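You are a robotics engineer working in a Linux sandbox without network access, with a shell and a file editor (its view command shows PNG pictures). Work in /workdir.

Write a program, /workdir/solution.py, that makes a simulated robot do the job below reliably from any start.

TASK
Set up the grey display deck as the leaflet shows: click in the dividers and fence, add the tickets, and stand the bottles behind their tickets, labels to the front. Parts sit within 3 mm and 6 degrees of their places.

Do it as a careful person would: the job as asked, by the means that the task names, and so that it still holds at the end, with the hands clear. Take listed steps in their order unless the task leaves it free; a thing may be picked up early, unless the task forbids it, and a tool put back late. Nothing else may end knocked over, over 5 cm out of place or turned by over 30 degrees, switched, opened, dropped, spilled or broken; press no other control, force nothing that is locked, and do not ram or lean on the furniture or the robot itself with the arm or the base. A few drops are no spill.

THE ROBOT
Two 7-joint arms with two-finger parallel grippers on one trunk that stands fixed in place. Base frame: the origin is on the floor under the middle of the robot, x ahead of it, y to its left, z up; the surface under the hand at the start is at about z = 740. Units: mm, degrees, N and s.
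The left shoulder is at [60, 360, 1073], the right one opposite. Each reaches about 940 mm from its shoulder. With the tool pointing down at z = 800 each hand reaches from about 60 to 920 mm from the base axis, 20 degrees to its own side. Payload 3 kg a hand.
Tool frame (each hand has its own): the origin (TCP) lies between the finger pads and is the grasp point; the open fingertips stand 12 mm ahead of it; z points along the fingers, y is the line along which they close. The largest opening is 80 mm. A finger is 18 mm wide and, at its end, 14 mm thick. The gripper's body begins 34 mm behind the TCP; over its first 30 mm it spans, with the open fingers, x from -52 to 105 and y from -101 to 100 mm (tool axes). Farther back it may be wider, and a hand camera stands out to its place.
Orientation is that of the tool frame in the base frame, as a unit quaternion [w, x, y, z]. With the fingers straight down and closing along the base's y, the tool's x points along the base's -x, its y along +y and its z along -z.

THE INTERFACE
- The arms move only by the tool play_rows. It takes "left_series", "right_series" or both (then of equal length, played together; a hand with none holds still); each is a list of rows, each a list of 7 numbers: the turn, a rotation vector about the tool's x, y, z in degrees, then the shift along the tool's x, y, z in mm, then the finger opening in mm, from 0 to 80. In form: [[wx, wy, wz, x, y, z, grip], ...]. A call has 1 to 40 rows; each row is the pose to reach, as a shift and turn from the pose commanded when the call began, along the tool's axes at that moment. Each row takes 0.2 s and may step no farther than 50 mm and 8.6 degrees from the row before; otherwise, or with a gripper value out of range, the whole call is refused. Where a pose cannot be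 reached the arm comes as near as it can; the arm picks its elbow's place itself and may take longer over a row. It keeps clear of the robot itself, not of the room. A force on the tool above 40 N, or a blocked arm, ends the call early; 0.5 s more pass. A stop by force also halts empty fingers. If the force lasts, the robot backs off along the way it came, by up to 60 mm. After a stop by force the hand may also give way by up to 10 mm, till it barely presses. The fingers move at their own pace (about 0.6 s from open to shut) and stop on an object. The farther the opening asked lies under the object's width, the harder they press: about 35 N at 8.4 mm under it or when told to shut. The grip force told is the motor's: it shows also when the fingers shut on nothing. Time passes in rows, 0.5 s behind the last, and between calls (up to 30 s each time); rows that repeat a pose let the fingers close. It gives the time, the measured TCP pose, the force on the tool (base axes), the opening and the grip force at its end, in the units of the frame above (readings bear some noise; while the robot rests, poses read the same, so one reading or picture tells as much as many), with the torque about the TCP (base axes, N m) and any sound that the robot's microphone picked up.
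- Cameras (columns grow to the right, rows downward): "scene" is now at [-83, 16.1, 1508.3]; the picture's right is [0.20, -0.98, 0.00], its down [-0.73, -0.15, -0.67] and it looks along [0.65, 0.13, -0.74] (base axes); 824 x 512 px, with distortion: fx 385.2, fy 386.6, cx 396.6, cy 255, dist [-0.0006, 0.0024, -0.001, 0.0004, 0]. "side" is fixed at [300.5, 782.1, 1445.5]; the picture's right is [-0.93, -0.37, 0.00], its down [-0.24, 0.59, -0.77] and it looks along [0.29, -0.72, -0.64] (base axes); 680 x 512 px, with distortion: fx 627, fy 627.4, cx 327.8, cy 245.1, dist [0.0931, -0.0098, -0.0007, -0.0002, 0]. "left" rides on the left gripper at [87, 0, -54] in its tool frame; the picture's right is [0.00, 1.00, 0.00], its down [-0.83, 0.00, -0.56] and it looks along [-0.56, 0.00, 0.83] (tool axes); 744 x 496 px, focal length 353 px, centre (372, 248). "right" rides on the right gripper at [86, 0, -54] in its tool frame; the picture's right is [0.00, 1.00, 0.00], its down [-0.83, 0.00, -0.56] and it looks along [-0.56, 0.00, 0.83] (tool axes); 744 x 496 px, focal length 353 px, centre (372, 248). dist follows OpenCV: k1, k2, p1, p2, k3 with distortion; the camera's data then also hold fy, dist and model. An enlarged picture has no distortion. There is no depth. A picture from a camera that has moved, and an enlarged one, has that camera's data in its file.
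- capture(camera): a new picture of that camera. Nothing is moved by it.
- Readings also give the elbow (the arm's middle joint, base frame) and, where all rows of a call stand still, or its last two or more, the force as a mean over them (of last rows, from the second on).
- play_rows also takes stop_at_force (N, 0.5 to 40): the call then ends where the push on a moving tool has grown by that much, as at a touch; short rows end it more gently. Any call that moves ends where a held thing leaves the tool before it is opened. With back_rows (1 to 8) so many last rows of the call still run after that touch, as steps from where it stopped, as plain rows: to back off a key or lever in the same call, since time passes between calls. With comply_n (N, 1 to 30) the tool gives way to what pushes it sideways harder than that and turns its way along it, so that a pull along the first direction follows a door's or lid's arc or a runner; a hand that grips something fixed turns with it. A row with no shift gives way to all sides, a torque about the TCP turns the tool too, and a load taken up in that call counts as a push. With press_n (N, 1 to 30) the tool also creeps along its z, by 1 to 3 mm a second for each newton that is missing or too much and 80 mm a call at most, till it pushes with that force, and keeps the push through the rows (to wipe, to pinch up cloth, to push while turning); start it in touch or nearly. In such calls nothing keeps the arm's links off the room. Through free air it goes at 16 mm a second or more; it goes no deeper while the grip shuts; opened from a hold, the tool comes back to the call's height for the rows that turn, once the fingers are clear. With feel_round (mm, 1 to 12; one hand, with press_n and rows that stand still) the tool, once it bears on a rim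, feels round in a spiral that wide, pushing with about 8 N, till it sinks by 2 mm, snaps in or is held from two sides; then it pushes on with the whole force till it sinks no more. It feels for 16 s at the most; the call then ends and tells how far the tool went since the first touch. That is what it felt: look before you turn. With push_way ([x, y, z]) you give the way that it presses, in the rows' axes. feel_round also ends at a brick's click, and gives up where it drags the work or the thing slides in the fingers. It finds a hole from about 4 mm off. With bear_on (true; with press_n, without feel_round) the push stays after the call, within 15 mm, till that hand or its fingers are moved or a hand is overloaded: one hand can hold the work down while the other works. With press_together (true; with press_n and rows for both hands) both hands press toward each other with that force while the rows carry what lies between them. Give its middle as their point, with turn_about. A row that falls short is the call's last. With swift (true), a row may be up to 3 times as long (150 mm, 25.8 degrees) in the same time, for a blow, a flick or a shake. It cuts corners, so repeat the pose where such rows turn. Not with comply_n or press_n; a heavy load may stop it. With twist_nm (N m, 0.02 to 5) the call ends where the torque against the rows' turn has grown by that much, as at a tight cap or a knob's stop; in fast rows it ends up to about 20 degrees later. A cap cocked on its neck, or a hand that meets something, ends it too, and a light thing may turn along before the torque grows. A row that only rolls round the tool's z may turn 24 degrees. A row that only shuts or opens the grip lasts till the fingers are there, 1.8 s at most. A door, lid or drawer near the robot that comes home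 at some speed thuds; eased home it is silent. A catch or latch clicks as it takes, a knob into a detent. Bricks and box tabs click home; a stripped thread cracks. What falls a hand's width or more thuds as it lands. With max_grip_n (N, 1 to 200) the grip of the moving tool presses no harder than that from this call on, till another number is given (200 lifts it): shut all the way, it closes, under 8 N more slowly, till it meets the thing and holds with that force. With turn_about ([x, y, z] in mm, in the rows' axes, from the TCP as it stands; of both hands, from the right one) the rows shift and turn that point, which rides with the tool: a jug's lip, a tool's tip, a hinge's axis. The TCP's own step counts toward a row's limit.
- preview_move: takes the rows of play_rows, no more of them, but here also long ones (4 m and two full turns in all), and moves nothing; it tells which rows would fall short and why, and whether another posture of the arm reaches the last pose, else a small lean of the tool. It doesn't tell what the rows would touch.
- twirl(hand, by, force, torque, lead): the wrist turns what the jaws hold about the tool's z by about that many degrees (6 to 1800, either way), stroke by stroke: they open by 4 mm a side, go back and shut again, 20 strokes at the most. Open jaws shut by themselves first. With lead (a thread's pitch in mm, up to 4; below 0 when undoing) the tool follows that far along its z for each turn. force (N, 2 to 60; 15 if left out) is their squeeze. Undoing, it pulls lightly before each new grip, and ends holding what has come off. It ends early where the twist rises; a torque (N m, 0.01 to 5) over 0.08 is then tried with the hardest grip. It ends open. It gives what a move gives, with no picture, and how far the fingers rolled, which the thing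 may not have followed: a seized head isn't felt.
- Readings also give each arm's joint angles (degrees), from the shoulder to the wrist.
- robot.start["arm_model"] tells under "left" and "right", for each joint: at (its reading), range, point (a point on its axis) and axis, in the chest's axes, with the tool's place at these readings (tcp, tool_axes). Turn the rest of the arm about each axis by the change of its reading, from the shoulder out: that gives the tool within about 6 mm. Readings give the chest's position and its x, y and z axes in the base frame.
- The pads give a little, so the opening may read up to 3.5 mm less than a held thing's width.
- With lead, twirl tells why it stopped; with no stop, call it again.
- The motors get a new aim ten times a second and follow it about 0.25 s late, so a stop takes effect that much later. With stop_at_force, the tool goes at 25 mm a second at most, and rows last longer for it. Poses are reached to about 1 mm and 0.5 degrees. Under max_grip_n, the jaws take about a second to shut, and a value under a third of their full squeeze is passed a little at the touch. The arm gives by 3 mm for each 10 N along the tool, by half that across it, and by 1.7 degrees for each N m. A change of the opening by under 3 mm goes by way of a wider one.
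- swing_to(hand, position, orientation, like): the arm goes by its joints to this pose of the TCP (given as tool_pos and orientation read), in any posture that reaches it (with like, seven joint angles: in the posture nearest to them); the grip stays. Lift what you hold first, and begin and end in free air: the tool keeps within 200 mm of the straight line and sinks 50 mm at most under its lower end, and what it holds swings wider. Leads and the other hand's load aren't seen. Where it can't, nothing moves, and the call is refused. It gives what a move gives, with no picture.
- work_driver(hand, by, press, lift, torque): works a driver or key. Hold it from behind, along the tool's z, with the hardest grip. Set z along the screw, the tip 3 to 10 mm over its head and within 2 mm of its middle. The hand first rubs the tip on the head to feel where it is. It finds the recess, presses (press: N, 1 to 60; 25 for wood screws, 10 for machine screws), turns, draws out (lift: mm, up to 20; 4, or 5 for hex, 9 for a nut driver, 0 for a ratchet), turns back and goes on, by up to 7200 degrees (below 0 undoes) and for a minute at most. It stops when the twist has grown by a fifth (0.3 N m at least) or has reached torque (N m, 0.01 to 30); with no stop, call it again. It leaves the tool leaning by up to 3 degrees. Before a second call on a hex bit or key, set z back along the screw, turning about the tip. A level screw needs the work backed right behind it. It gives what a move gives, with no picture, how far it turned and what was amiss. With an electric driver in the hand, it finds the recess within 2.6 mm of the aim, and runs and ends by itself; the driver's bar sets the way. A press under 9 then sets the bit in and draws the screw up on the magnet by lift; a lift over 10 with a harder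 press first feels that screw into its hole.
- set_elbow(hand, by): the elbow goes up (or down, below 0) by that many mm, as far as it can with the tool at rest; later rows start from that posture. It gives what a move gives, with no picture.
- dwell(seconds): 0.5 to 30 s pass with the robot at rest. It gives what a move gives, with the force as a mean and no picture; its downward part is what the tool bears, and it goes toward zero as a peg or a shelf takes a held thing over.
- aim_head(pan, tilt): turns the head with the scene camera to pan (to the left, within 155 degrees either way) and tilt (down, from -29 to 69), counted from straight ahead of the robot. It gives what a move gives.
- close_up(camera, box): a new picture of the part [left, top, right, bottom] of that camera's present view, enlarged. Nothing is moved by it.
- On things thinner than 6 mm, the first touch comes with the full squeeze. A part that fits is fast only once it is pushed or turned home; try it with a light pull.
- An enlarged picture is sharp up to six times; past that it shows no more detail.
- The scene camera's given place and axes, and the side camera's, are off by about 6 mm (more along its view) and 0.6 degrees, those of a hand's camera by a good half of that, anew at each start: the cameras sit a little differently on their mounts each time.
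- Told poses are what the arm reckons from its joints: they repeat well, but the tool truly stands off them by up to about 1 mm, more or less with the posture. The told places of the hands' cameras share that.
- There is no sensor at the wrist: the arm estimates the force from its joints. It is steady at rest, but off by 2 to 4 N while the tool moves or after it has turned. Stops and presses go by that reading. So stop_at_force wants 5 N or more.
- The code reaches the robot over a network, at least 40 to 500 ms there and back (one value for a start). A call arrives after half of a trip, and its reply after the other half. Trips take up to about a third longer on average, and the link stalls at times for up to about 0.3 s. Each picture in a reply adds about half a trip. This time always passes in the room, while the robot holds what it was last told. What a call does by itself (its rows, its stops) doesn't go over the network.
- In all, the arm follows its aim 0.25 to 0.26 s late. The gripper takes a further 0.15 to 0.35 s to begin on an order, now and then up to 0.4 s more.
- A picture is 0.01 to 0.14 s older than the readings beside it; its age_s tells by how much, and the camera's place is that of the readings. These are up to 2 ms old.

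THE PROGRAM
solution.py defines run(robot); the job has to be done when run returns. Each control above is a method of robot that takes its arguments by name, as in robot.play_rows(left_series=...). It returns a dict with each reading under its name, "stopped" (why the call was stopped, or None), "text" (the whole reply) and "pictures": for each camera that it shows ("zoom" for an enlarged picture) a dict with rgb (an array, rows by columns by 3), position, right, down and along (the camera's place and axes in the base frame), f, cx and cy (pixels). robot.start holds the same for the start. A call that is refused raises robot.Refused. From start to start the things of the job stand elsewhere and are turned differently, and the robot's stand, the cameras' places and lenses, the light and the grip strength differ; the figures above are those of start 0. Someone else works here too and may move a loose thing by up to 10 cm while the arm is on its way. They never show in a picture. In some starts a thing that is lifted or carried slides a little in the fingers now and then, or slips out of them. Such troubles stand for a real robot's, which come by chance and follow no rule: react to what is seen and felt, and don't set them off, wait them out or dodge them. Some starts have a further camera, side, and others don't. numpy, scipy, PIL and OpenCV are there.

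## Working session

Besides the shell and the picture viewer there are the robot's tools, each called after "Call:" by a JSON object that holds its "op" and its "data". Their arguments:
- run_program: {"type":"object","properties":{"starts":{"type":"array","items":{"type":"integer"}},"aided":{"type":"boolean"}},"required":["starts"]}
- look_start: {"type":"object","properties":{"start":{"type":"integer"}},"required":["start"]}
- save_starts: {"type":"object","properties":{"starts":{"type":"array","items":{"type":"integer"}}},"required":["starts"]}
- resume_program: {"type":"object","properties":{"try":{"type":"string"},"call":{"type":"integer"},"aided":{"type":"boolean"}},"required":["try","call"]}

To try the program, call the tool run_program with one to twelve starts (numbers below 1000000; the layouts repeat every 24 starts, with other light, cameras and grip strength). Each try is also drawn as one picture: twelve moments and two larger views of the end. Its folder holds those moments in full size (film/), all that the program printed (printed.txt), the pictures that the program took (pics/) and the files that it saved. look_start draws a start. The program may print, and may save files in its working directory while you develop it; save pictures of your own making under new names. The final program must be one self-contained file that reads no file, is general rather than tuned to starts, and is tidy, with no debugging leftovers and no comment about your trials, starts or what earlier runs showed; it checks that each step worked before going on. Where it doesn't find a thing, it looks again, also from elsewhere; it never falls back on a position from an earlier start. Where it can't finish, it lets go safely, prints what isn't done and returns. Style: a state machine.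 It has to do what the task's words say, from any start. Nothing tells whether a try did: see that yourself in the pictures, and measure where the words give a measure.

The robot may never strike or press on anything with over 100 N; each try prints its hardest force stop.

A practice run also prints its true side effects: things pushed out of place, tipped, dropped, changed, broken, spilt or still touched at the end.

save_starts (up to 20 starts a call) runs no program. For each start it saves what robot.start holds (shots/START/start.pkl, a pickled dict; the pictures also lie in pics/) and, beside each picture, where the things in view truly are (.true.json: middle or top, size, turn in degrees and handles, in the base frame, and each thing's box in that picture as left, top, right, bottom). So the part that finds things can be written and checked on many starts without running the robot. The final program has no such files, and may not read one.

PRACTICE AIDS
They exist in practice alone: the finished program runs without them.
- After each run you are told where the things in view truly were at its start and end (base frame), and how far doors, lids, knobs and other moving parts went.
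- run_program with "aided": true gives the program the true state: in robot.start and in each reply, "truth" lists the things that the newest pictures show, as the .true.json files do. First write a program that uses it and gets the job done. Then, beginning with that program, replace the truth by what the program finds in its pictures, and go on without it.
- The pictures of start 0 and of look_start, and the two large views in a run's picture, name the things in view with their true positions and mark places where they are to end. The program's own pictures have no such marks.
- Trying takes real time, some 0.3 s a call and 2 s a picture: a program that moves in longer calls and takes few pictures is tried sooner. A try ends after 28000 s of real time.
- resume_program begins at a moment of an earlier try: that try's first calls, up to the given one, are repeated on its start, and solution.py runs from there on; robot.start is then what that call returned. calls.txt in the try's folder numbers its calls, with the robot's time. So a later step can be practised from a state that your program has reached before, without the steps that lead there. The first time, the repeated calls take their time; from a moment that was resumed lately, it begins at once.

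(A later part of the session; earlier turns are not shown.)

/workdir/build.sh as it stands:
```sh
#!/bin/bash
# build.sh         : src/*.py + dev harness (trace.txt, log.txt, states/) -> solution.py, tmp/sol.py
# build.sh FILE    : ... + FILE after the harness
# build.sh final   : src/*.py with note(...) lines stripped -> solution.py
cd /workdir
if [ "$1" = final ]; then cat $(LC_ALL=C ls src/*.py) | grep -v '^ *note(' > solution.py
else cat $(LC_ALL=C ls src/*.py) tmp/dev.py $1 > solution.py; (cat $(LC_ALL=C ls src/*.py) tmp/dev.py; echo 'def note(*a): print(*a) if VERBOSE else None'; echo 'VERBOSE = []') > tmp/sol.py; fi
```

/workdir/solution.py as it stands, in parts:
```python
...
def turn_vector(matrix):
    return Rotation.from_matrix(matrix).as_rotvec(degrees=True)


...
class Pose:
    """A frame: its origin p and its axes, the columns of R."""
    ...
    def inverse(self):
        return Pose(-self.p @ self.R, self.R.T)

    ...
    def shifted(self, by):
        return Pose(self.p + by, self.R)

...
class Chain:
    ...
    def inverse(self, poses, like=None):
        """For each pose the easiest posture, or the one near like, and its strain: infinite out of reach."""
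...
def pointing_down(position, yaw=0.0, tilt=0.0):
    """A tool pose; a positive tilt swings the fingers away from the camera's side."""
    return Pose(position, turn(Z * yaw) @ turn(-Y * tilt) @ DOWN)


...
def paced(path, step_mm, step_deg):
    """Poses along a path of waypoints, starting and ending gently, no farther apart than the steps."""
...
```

View /workdir/tmp/m306.png

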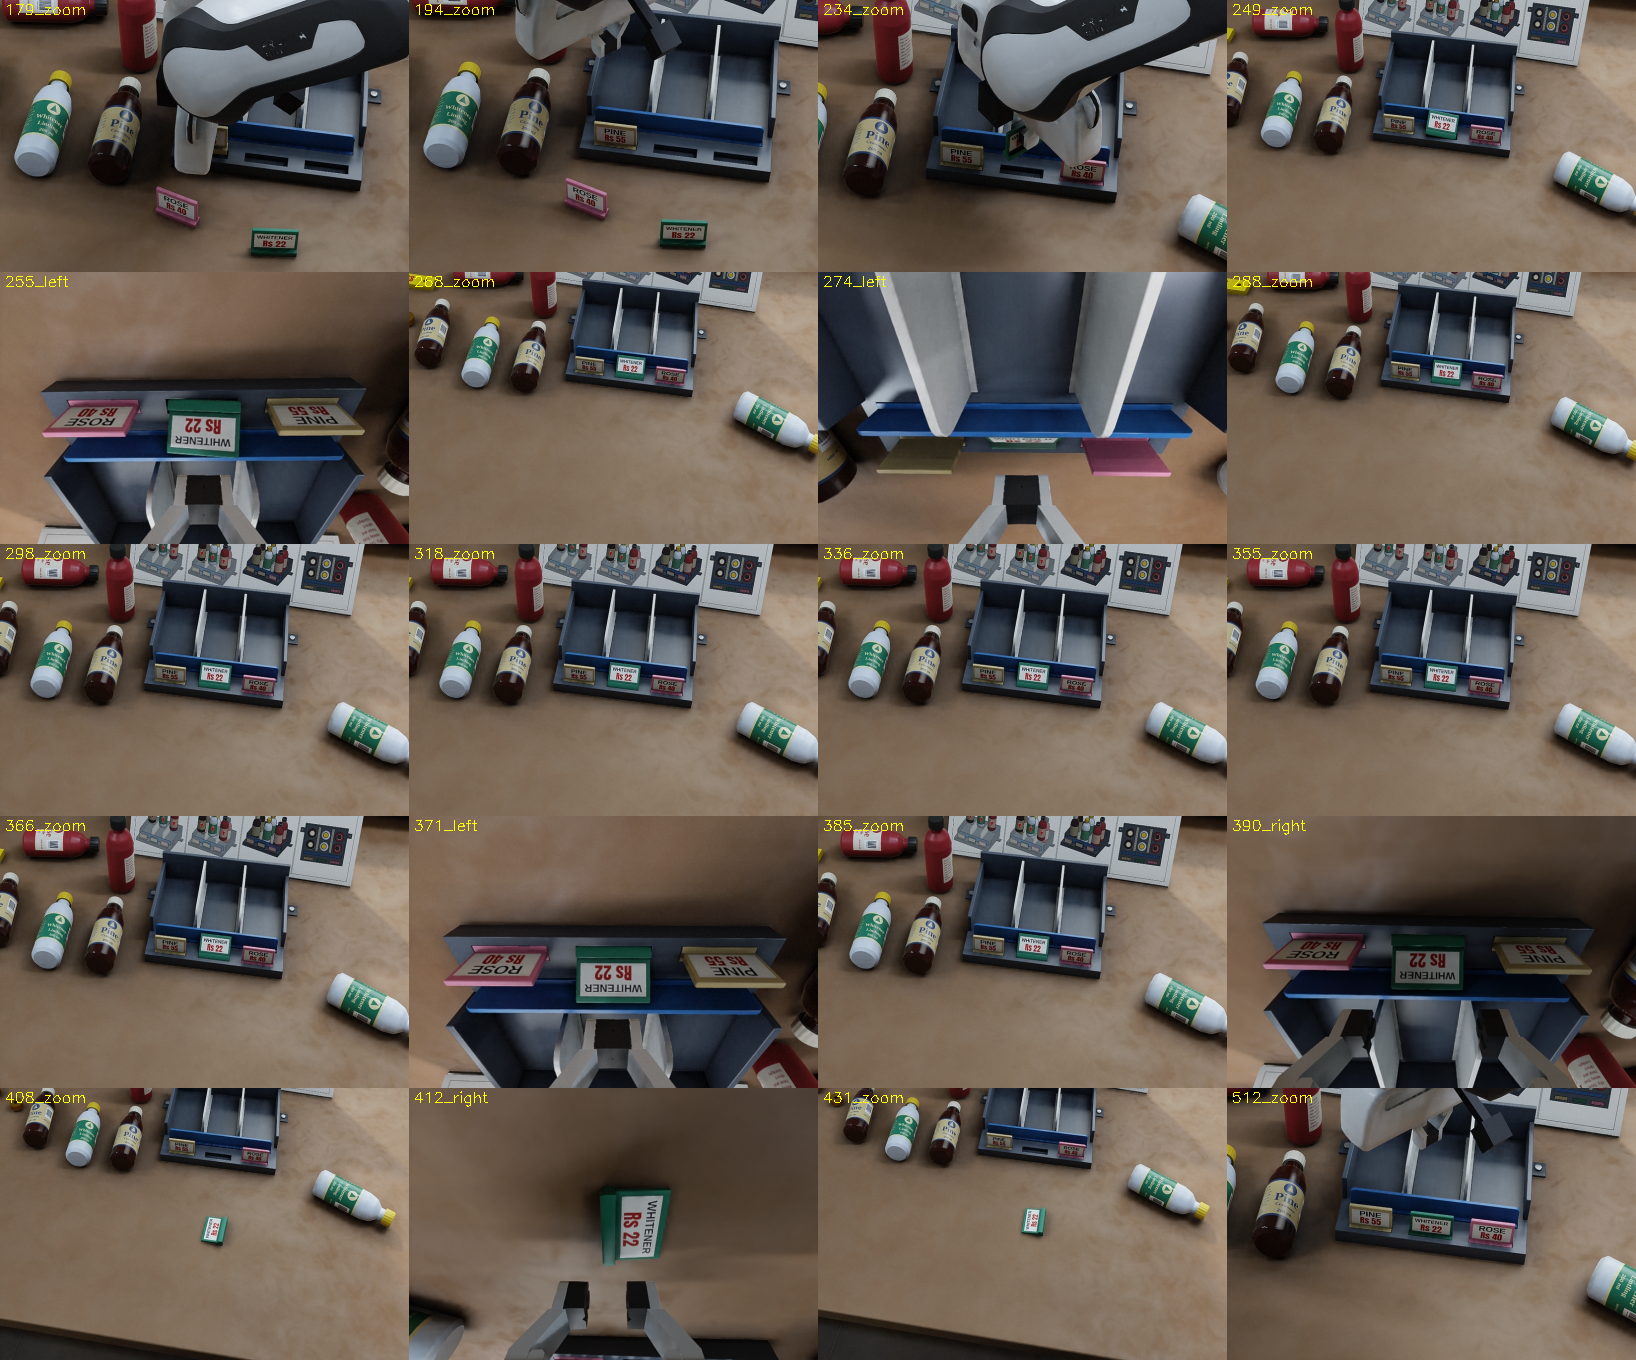

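```bash
cd /workdir && python3 - <<'EOF'
import os
d='runs/039_start306'
pics=sorted(f[:-4] for f in os.listdir(d+'/pics') if f.endswith('png') and not f.startswith('000'))
calls=[l.split() for l in open(d+'/calls.txt')]
pc=[c for c in calls if c[3] in('capture','close_up')]
print(len(pics),len(pc))
print(' '.join(f"{p}:{c[0]}" for p,c in zip(pics,pc) if 135<int(p[:3])<520))
EOF
sed -n 60,266p src/e_arm.py
```

```text
214 214
136_zoom:113 139_right:115 141_right:117 146_right:122 147_zoom:123 152_right:127 153_zoom:128 163_right:137 164_zoom:138 166_right:140 168_right:142 174_right:147 175_zoom:148 178_right:151 179_zoom:152 193_right:165 194_zoom:166 196_right:168 198_right:170 204_right:175 205_zoom:176 209_right:180 210_zoom:181 222_right:192 223_zoom:193 225_right:195 228_right:197 233_right:202 234_zoom:203 243_left:211 245_left:213 247_left:215 249_zoom:217 253_left:220 255_left:222 262_left:228 264_left:230 266_left:232 268_zoom:234 272_left:237 274_left:239 280_left:245 282_left:247 285_left:249 288_zoom:252 292_left:255 294_left:257 296_left:259 298_zoom:261 302_left:264 304_left:266 310_left:272 312_left:274 314_left:276 318_zoom:279 321_left:282 323_left:284 329_left:290 332_left:292 334_left:294 336_zoom:296 338_right:298 340_right:300 348_left:307 350_left:309 352_left:311 355_zoom:314 358_left:317 361_left:319 363_left:321 366_zoom:324 369_left:327 371_left:329 378_left:335 380_left:337 382_left:339 385_zoom:342 388_right:345 390_right:347 402_left:358 404_left:360 406_left:362 408_zoom:364 410_right:366 412_right:368 424_left:379 426_left:381 428_left:383 431_zoom:386 434_right:388 436_right:390 447_right:401 449_right:403 451_right:405 454_zoom:408 458_left:411 460_left:413 469_right:422 486_left:438 488_left:440 494_left:446 495_zoom:447 500_left:452 501_zoom:453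 511_left:463 512_zoom:464 516_left:467 518_left:469
        uv = np.clip(self.lens.project(points, eye), 0, size)
        half = np.clip((np.ptp(uv, axis=0) / size).max(), 1 / 5.5, 0.98) * size / 2
        centre = np.clip((uv.min(0) + uv.max(0)) / 2, half, size - half)
        box = [int(round(v)) for v in (*(centre - half), *(centre + half))]
        return View(self.link("close_up", camera=self.name, box=box)["pictures"]["zoom"], self.mount, blockers)


class Arm:
    def __init__(self, link, world, side):
        self.link, self.world, self.side = link, world, side
        self.sign = 1 if side == "left" else -1
        start = link.readings
        chest = Pose(start["chest position"], np.transpose(start["chest axes"]))
        self.chain = Chain(start["arm_model"][side], chest)
        self.camera = Camera(link, side, start["pictures"][side])
        self.bracket = self.pose.inverse() @ self.camera.lens.told     # the camera's told place on the tool
        self.opening, self.other = 80.0, None
        self.idle_push = 0.0                  # what the force read along the fingers just before the last touch
        self.held, self.hold = None, None     # the thing in the fingers, and its pose in the tool frame

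    def reading(self, name):
        return np.array(self.link.readings[f"{self.side}_{name}"], float)

    @property
    def pose(self):
        w, *xyz = self.reading("orientation")
        return Pose(self.reading("tool_pos"), Rotation.from_quat([*xyz, w]).as_matrix())

    @property
    def joints(self):
        return self.reading("joint angles")

    @property
    def gap(self):
        return float(self.reading("finger_gap"))

    def look(self, points=None):
        eye = self.pose @ self.bracket @ self.camera.mount.error
        return self.camera.look(points, eye, [(hand(self.gap, body=False), self.pose)])

    def play(self, steps, **options):
        """Play poses given relative to the tool as it stands."""
        rows = [[*map(float, turn_vector(s.R)), *map(float, s.p), self.opening] for s in steps]
        return self.link("play_rows", **{f"{self.side}_series": rows}, **options)

    def move(self, *legs, step_mm=45.0, step_deg=8.0, **options):
        """Go along legs, each a pose or a list of waypoints; gives the reply of the last call."""
        poses = [self.pose]
        for leg in legs:
            poses += paced([poses[-1], *(leg if isinstance(leg, list) else [leg])], step_mm, step_deg)
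        for i in range(0, len(poses) - 1, 40):
            rows = poses[i + 1:i + 41]
            reply = self.play([poses[i].inverse() @ pose for pose in rows], **options)
            if reply["stopped"] or not self.at(rows[-1], 12, 4):
                break
        return reply

    def creep(self, goal, force, step_mm=4.5):
        """Go slowly to the goal, or till the tool meets this force; tells whether it met it."""
        start = self.pose
        count = int(np.ceil(steps_between(start, goal, step_mm, 2.0)))
        rows = [start.inverse() @ between(start, goal, (i + 1) / count) for i in range(count)]
        return bool(self.play(rows, stop_at_force=force)["stopped"])

    def press(self, force, rows, way=-Z, **options):
        """Push with this force for so many rows, straight down unless told another way."""
        return self.play([Pose()] * rows, press_n=force, push_way=(way @ self.pose.R).tolist(), **options)

    def touch(self, limit):
        """Feel forward along the fingers, for so many mm at most; tells whether they met something."""
        self.idle_push = -self.reading("force") @ self.pose.R[:, 2]
        return self.creep(self.pose @ Pose(Z * limit), 6, 0.8)

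    def grip(self, opening, **options):
        self.opening = float(opening)
        return self.play([Pose()], **options)

    def swing(self, pose, like):
        x, y, z, w = Rotation.from_matrix(pose.R).as_quat().tolist()
        return self.link("swing_to", hand=self.side, position=pose.p.tolist(), orientation=[w, x, y, z],
                         like=like.tolist())

    def at(self, pose, mm=3.0, degrees=2.0):
        return steps_between(self.pose, pose, mm, degrees) < 1

    def obstacles(self):
        return self.world.obstacles(without=self.held, more=[(hand(self.other.gap), self.other.pose)])

    def room(self, obstacles, pose, posture):
        """How far hand, load and forearm stay from everything in this pose."""
        bodies = [(hand(max(self.gap, self.opening)), pose)]
        bodies += [(self.held.shape, pose @ self.hold)] if self.held else []
        return min([obstacles.room(*body) for body in bodies] + [obstacles.room_for_arm(self.chain, posture)])

    def ladder(self, obstacles, pose, posture, levels):
        """Clear poses and postures over a pose, one for each level, drawn in where reach runs out."""
        pulls, inward = np.arange(0, 240, 12), self.chain.inward(pose.p)
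        least = min(self.room(obstacles, pose, posture) - 1.5, 10)
        rungs = [(pose, posture)] * int((levels <= pose.p[2]).sum())
        poses = [Pose((*pose.p[:2], level), pose.R).shifted(pull * inward)
                 for level in levels[len(rungs):] for pull in pulls]
        if poses:
            postures, strains = self.chain.inverse(poses, posture)
            costs = strains.reshape(-1, len(pulls)) + pulls / 12
            for row, cost in enumerate(costs):
                i = row * len(pulls) + cost.argmin()
                if not np.isfinite(cost.min()) or self.room(obstacles, poses[i], postures[i]) < least:
                    break
                rungs.append((poses[i], postures[i]))
        return rungs

    def route(self, goal, posture):
        """Legs that lead up, across by the joints and down to the goal, as low as clears everything,
        and the postures at both ends of the way across."""
        start, obstacles = self.pose, self.obstacles()
        levels = min(start.p[2], goal.p[2]) + np.arange(0, 480, 20)
        up, down = self.ladder(obstacles, start, self.joints, levels), self.ladder(obstacles, goal, posture, levels)
        for i in range(len(levels)):
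            rise, fall = up[:i + 1], down[:i + 1]
            (a, qa), (b, qb) = rise[-1], fall[-1]
            shares = np.linspace(0, 1, 3 + int(max(np.abs(qb - qa).max() / 5, np.linalg.norm(b.p - a.p) / 20)))
            postures = qa + shares[:, None] * (qb - qa)
            way = [Pose(p, R) for p, R in zip(*self.chain.forward(postures)[:2])]
            way = [between(pose @ way[0].inverse() @ a, pose @ way[-1].inverse() @ b, s)
                   for pose, s in zip(way, shares)]
            if all(self.room(obstacles, pose, q) > 20 for pose, q in zip(way, postures)):
                return [pose for pose, _ in rise], way, [pose for pose, _ in fall[::-1]], (qa, qb)
        raise Trouble(f"there is no clear way for the {self.side} hand")

    def go(self, *legs):
        """Move along legs through free air; tells whether the hand got to their end."""
        if not all(self.at(pose, 0.1, 0.1) for leg in legs for pose in leg):
            self.check(self.move(*legs, step_mm=38.0 if self.held else 48.0))
        return self.at(legs[-1][-1], 12, 4)

    def check(self, reply):
        if reply["stopped"]:
            raise Trouble(f"the {self.side} arm was stopped: {reply['stopped']}")

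    def travel(self, goal):
        """Go to the goal through free air: by rows, or by the joints where the elbow or wrist has to come round."""
        (posture,), (strain,) = self.chain.inverse([goal])
        if not np.isfinite(strain):
            raise Trouble(f"the {self.side} hand cannot reach there")
        for attempt in range(3):
            rise, way, fall, (first, last) = self.route(goal, posture)
            by_joints = attempt or np.abs(last - first)[[2, 4]].max() > 25
            if not by_joints:
                self.go(rise, way, fall)
            elif self.go(rise):
                try:
                    self.check(self.swing(way[-1], last))
                    self.go(fall)
                except self.link.robot.Refused:
                    self.go(way, fall)
            if self.at(goal, 12, 4):
                if not self.at(goal, 2.0, 0.7):
                    self.go([goal])
                return
            note("SHORT", self.side, goal.six(), self.pose.six(), posture, self.joints)
        raise Trouble(f"the {self.side} hand did not get there")

    def withdraw(self, opening):
        """Open the fingers, and draw them back."""
        self.held = None
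        self.grip(max(self.gap, opening))
        self.move(self.pose @ Pose(-Z * 45), step_mm=25)

    @property
    def parking(self):
        """Out to its own side, where it hides nothing from the head."""
        return pointing_down((370, 540 * self.sign, self.world.table + 370), -20 * self.sign)

    @property
    def parked(self):
        return self.at(self.parking, 10, 5)

    def park(self):
        if not self.parked:
            self.travel(self.parking)

    def easiest(self, options, room=22):
        """Of (cost, pose) options, the reachable and clear one that costs and strains least."""
        postures, strains = self.chain.inverse([pose for _, pose in options])
        obstacles, costs = self.obstacles(), strains + [cost for cost, _ in options]
        for i in np.argsort(costs)[:np.isfinite(costs).sum()]:
            if self.room(obstacles, options[i][1], postures[i]) > room:
                return options[i][1]
        return None

    def look_from(self, target, distance, yaws, points=None):
        """Go where the camera has the target before it and take a picture; None if there is no such place."""
        pose = self.vantage(target, distance, yaws)
        if pose is not None:
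            self.travel(pose)
            return self.look(points)

    def vantage(self, target, distance, yaws, above_axis=13.0):
        """An easy pose from which the camera has the target a little above the middle of its picture."""
        sight, options = self.bracket.R @ turn(X * above_axis) @ Z, []
        for (rank, yaw), tilt, pull in itertools.product(enumerate(yaws), (0, 10, -10, 20, -20, 30), (0, 40, 80)):
            R = pointing_down(target, yaw, tilt).R
            place = target + pull * self.chain.inward(target) - R @ (distance * sight + self.bracket.p)
            options.append((0.3 * rank + abs(tilt) / 15 + pull / 30, Pose(place, R)))
        return self.easiest(options)
```

```bash
cd /workdir && cat > tmp/exp_probe.py <<'EOF'


def run(robot):
    np.set_printoptions(suppress=True, precision=1, linewidth=150)
    def truth():
        r = robot.capture(camera="scene")
        for t in r["truth"]:
            if "fence" in t["name"] or "divider" in t["name"]:
                print("   ", {k: v for k, v in t.items() if k != "box"})
        return r
    r = truth()
    state = dict(r)
    def pose():
        w, *xyz = state["left_orientation"]
        return Pose(np.array(state["left_tool_pos"], float), Rotation.from_quat([*xyz, w]).as_matrix())
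    if "left_tool_pos" not in state:
        state.update(robot.start)
    def play(steps, **o):
        r = robot.play_rows(left_series=[[*map(float, turn_vector(s.R)), *map(float, s.p), 0.0] for s in steps], **o)
        state.update(r)
        return r
    def move(goal):
        a = pose()
        ps = paced([a, goal], 30, 6)
        play([a.inverse() @ p for p in ps])
    move(pose().shifted(Z * 60))
    for y in (50, 135, -35):
        spot = pointing_down((630, y, 782 + 12), 0)
        move(spot.shifted(Z * 110)); move(spot.shifted(Z * 9))
        for force in (8, 20, 30):
            r = play([Pose()] * 9, press_n=force)
            print(y, force, pose().p, state["left_force"], [l for l in r["text"].split("\n") if l.startswith("heard")])
        move(spot.shifted(Z * 110))
    move(pointing_down((450, 300, 1000), 0))
    truth()
EOF
./build.sh tmp/exp_probe.py
```

```text
(no output)
```

Call:
{"op": "resume_program", "data": {"try": "039_start306", "call": 464, "aided": true}}

```text
start 306: the program ran to its end; ended at 1060 s after 22 calls; force stops 0; side effects: none; picture: runs/040_start306/film.png
truly, at the start (base frame, mm): pine price ticket middle [560.0, 28.0, 759.0], turned -175.0 degrees; small pine disinfectant bottle middle [620.0, 231.0, 762.0], turned -90.0 degrees; small pine disinfectant bottle middle [646.0, 422.0, 763.0], turned -82.0 degrees; whitener price ticket middle [490.0, 29.0, 759.0], turned -83.0 degrees; small fabric whitener bottle middle [617.0, 319.0, 762.0], turned -88.0 degrees; small fabric whitener bottle middle [537.0, -202.0, 762.0], turned 154.0 degrees; rose price ticket middle [518.0, 141.0, 759.0], turned -106.0 degrees; small rose floor cleaner bottle middle [820.0, 366.0, 763.0], turned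 -172.0 degrees; small rose floor cleaner bottle middle [755.0, 235.0, 811.0], turned 40.0 degrees; lane divider middle [691.0, -137.0, 769.0], turned -91.0 degrees; lane divider middle [675.0, -196.0, 769.0], turned -85.0 degrees; front fence middle [770.0, -244.0, 756.0], turned 5.0 degrees; thumb nut middle [680.0, 493.0, 747.0], turned 90.0 degrees; offer peg middle [560.0, 558.0, 752.0], turned 90.0 degrees; offer peg middle [620.0, 558.0, 752.0], turned 90.0 degrees
truly, at the end (base frame, mm): pine price ticket middle [601.0, 121.0, 769.0], turned -90.0 degrees; small pine disinfectant bottle middle [620.0, 231.0, 762.0], turned -90.0 degrees; small pine disinfectant bottle middle [646.0, 422.0, 763.0], turned -82.0 degrees; whitener price ticket middle [601.0, 50.0, 769.0], turned -90.0 degrees; small fabric whitener bottle middle [617.0, 319.0, 762.0], turned -88.0 degrees; small fabric whitener bottle middle [537.0, -202.0, 762.0], turned 154.0 degrees; rose price ticket middle [601.0, -20.0, 769.0], turned -90.0 degrees; small rose floor cleaner bottle middle [820.0, 366.0, 763.0], turned -172.0 degrees; small rose floor cleaner bottle middle [755.0, 235.0, 811.0], turned 40.0 degrees; lane divider middle [704.0, 86.0, 779.0], turned -90.0 degrees; lane divider middle [704.0, 15.0, 779.0], turned -90.0 degrees; front fence middle [630.0, 50.0, 766.0], turned 90.0 degrees; offer peg middle [560.0, 558.0, 752.0], turned 90.0 degrees; thumb nut middle [680.0, 493.0, 747.0], turned 90.0 degrees; offer peg middle [620.0, 558.0, 752.0], turned 90.0 degrees; drink mix name block middle [560.0, 645.0, 756.0], turned -85.0 degrees
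    {'name': 'lane divider', 'centre': [704.0, 86.0, 779.0], 'size': [12.0, 120.0, 58.0], 'yaw': -90.0, 'tilt': 0, 'foot_top_z': [750.0, 808.0]}
    {'name': 'lane divider', 'centre': [704.0, 15.0, 779.0], 'size': [12.0, 120.0, 58.0], 'yaw': -90.0, 'tilt': 0, 'foot_top_z': [750.0, 808.0]}
    {'name': 'front fence', 'centre': [630.0, 50.0, 767.0], 'size': [200.0, 12.0, 32.0], 'yaw': 90.0, 'tilt': 0, 'foot_top_z': [751.0, 783.0]}
50 8 [630.1  49.  794.3] [-5.0, -1.5, 8.4] ['heard: snap']
50 20 [630.   48.9 794.3] [-10.1, 1.3, 20.2] []
50 30 [630.1  48.9 794.2] [-14.2, 3.7, 30.3] []
135 8 [629.8 135.3 794.4] [-2.8, -0.8, 7.2] []
135 20 [629.8 135.3 794.3] [-8.6, 1.4, 19.9] []
135 30 [629.9 135.2 794.3] [-12.1, 3.2, 28.4] []
-35 8 [630.5 -35.  794.3] [-4.9, -0.8, 7.3] []
-35 20 [630.5 -34.9 794.2] [-11.2, 3.3, 19.7] []
-35 30 [630.5 -35.  794.2] [-15.2, 6.5, 31.1] []
    {'name': 'lane divider', 'centre': [704.0, 86.0, 779.0], 'size': [12.0, 120.0, 58.0], 'yaw': -90.0, 'tilt': 0, 'foot_top_z': [750.0, 808.0]}
    {'name': 'lane divider', 'centre': [704.0, 15.0, 779.0], 'size': [12.0, 120.0, 58.0], 'yaw': -90.0, 'tilt': 0, 'foot_top_z': [750.0, 808.0]}
    {'name': 'front fence', 'centre': [630.0, 50.0, 766.0], 'size': [200.0, 12.0, 32.0], 'yaw': 90.0, 'tilt': 0, 'foot_top_z': [750.0, 782.0]}
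```

```bash
cd /workdir; cat > tmp/exp_probe2.py <<'EOF'


def run(robot):
    print(robot.start["text"][-700:])
    r = robot.capture(camera="scene")
    for t in r["truth"]:
        if "fence" in t["name"] or "whitener price" in t["name"]:
            print("   ", {k: v for k, v in t.items() if k != "box"})
EOF
./build.sh tmp/exp_probe2.py; sed -n '113,140p;340,358p' runs/039_start306/calls.txt | tr '\n' ';'
```

```text
113 235.5 s close_up;114 243.4 s play_rows;115 243.5 s capture;116 245.2 s play_rows;117 245.3 s capture;118 247.2 s play_rows;119 248.4 s play_rows;120 249.8 s play_rows;121 255.5 s play_rows;122 255.6 s capture;123 255.8 s close_up;124 257.9 s play_rows;125 258.8 s play_rows;126 259.6 s play_rows;127 259.7 s capture;128 260.0 s close_up;129 261.8 s play_rows;130 262.6 s play_rows;131 263.4 s play_rows;132 265.0 s play_rows;133 267.4 s play_rows;134 269.4 s play_rows;135 270.8 s play_rows;136 274.0 s play_rows;137 274.1 s capture;138 274.4 s close_up;139 279.3 s play_rows;140 279.4 s capture;340 753.7 s play_rows;341 754.5 s play_rows;342 754.6 s close_up;343 771.0 s play_rows;344 771.8 s play_rows;345 771.9 s capture;346 773.2 s play_rows;347 773.4 s capture;348 776.0 s play_rows;349 777.9 s play_rows;350 779.3 s play_rows;351 784.6 s play_rows;352 786.0 s play_rows;353 787.4 s play_rows;354 790.8 s swing_to;355 791.5 s play_rows;356 793.7 s swing_to;357 794.5 s play_rows;358 794.6 s capture;
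```

Call:
{"op": "resume_program", "data": {"try": "039_start306", "call": 217, "aided": true}}

```text
start 306: the program ran to its end; ended at 398 s after 1 calls; force stops 0; side effects: none; picture: runs/041_start306/film.png
truly, at the start (base frame, mm): pine price ticket middle [560.0, 28.0, 759.0], turned -175.0 degrees; small pine disinfectant bottle middle [620.0, 231.0, 762.0], turned -90.0 degrees; small pine disinfectant bottle middle [646.0, 422.0, 763.0], turned -82.0 degrees; whitener price ticket middle [490.0, 29.0, 759.0], turned -83.0 degrees; small fabric whitener bottle middle [617.0, 319.0, 762.0], turned -88.0 degrees; small fabric whitener bottle middle [537.0, -202.0, 762.0], turned 154.0 degrees; rose price ticket middle [518.0, 141.0, 759.0], turned -106.0 degrees; small rose floor cleaner bottle middle [820.0, 366.0, 763.0], turned -172.0 degrees; small rose floor cleaner bottle middle [755.0, 235.0, 811.0], turned 40.0 degrees; lane divider middle [691.0, -137.0, 769.0], turned -91.0 degrees; lane divider middle [675.0, -196.0, 769.0], turned -85.0 degrees; front fence middle [770.0, -244.0, 756.0], turned 5.0 degrees; thumb nut middle [680.0, 493.0, 747.0], turned 90.0 degrees; offer peg middle [560.0, 558.0, 752.0], turned 90.0 degrees; offer peg middle [620.0, 558.0, 752.0], turned 90.0 degrees
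truly, at the end (base frame, mm): pine price ticket middle [601.0, 121.0, 769.0], turned -90.0 degrees; small pine disinfectant bottle middle [620.0, 231.0, 762.0], turned -90.0 degrees; small pine disinfectant bottle middle [646.0, 422.0, 763.0], turned -82.0 degrees; whitener price ticket middle [611.0, 51.0, 770.0], turned -88.0 degrees; small fabric whitener bottle middle [617.0, 319.0, 762.0], turned -88.0 degrees; small fabric whitener bottle middle [537.0, -202.0, 762.0], turned 154.0 degrees; rose price ticket middle [601.0, -20.0, 769.0], turned -90.0 degrees; small rose floor cleaner bottle middle [820.0, 366.0, 763.0], turned -172.0 degrees; small rose floor cleaner bottle middle [755.0, 235.0, 811.0], turned 40.0 degrees; lane divider middle [704.0, 86.0, 779.0], turned -90.0 degrees; lane divider middle [704.0, 15.0, 779.0], turned -90.0 degrees; front fence middle [630.0, 50.0, 766.0], turned 90.0 degrees; offer peg middle [560.0, 558.0, 752.0], turned 90.0 degrees; drink mix name block middle [560.0, 645.0, 756.0], turned -85.0 degrees; offer peg middle [620.0, 558.0, 752.0], turned 90.0 degrees
3.94 times; it has an f, cx and cy of its own
    {'name': 'whitener price ticket', 'centre': [611.0, 51.0, 770.0], 'size': [50.0, 12.0, 38.0], 'yaw': -88.0, 'tilt': 51, 'foot_top_z': [750.0, 790.0]}
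    {'name': 'front fence', 'centre': [630.0, 50.0, 766.0], 'size': [200.0, 12.0, 32.0], 'yaw': 90.0, 'tilt': 0, 'foot_top_z': [750.0, 782.0]}
```

Call:
{"op": "resume_program", "data": {"try": "039_start306", "call": 342, "aided": true}}

```text
start 306: the program ran to its end; ended at 755 s after 1 calls; force stops 0; side effects: none; picture: runs/042_start306/film.png
truly, at the start (base frame, mm): pine price ticket middle [560.0, 28.0, 759.0], turned -175.0 degrees; small pine disinfectant bottle middle [620.0, 231.0, 762.0], turned -90.0 degrees; small pine disinfectant bottle middle [646.0, 422.0, 763.0], turned -82.0 degrees; whitener price ticket middle [490.0, 29.0, 759.0], turned -83.0 degrees; small fabric whitener bottle middle [617.0, 319.0, 762.0], turned -88.0 degrees; small fabric whitener bottle middle [537.0, -202.0, 762.0], turned 154.0 degrees; rose price ticket middle [518.0, 141.0, 759.0], turned -106.0 degrees; small rose floor cleaner bottle middle [820.0, 366.0, 763.0], turned -172.0 degrees; small rose floor cleaner bottle middle [755.0, 235.0, 811.0], turned 40.0 degrees; lane divider middle [691.0, -137.0, 769.0], turned -91.0 degrees; lane divider middle [675.0, -196.0, 769.0], turned -85.0 degrees; front fence middle [770.0, -244.0, 756.0], turned 5.0 degrees; thumb nut middle [680.0, 493.0, 747.0], turned 90.0 degrees; offer peg middle [560.0, 558.0, 752.0], turned 90.0 degrees; offer peg middle [620.0, 558.0, 752.0], turned 90.0 degrees
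truly, at the end (base frame, mm): pine price ticket middle [601.0, 121.0, 769.0], turned -90.0 degrees; small pine disinfectant bottle middle [620.0, 231.0, 762.0], turned -90.0 degrees; small pine disinfectant bottle middle [646.0, 422.0, 763.0], turned -82.0 degrees; whitener price ticket middle [612.0, 50.0, 766.0], turned -90.0 degrees; small fabric whitener bottle middle [617.0, 319.0, 762.0], turned -88.0 degrees; small fabric whitener bottle middle [537.0, -202.0, 762.0], turned 154.0 degrees; rose price ticket middle [601.0, -20.0, 769.0], turned -90.0 degrees; small rose floor cleaner bottle middle [820.0, 366.0, 763.0], turned -172.0 degrees; small rose floor cleaner bottle middle [755.0, 235.0, 811.0], turned 40.0 degrees; lane divider middle [704.0, 86.0, 779.0], turned -90.0 degrees; lane divider middle [704.0, 15.0, 779.0], turned -90.0 degrees; front fence middle [630.0, 50.0, 767.0], turned 90.0 degrees; offer peg middle [560.0, 558.0, 752.0], turned 90.0 degrees; drink mix name block middle [560.0, 645.0, 756.0], turned -85.0 degrees; offer peg middle [620.0, 558.0, 752.0], turned 90.0 degrees
3.98 times; it has an f, cx and cy of its own
    {'name': 'whitener price ticket', 'centre': [612.0, 50.0, 766.0], 'size': [50.0, 12.0, 38.0], 'yaw': -90.0, 'tilt': 52, 'foot_top_z': [750.0, 783.0]}
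    {'name': 'front fence', 'centre': [630.0, 50.0, 767.0], 'size': [200.0, 12.0, 32.0], 'yaw': 90.0, 'tilt': 0, 'foot_top_z': [751.0, 783.0]}
```

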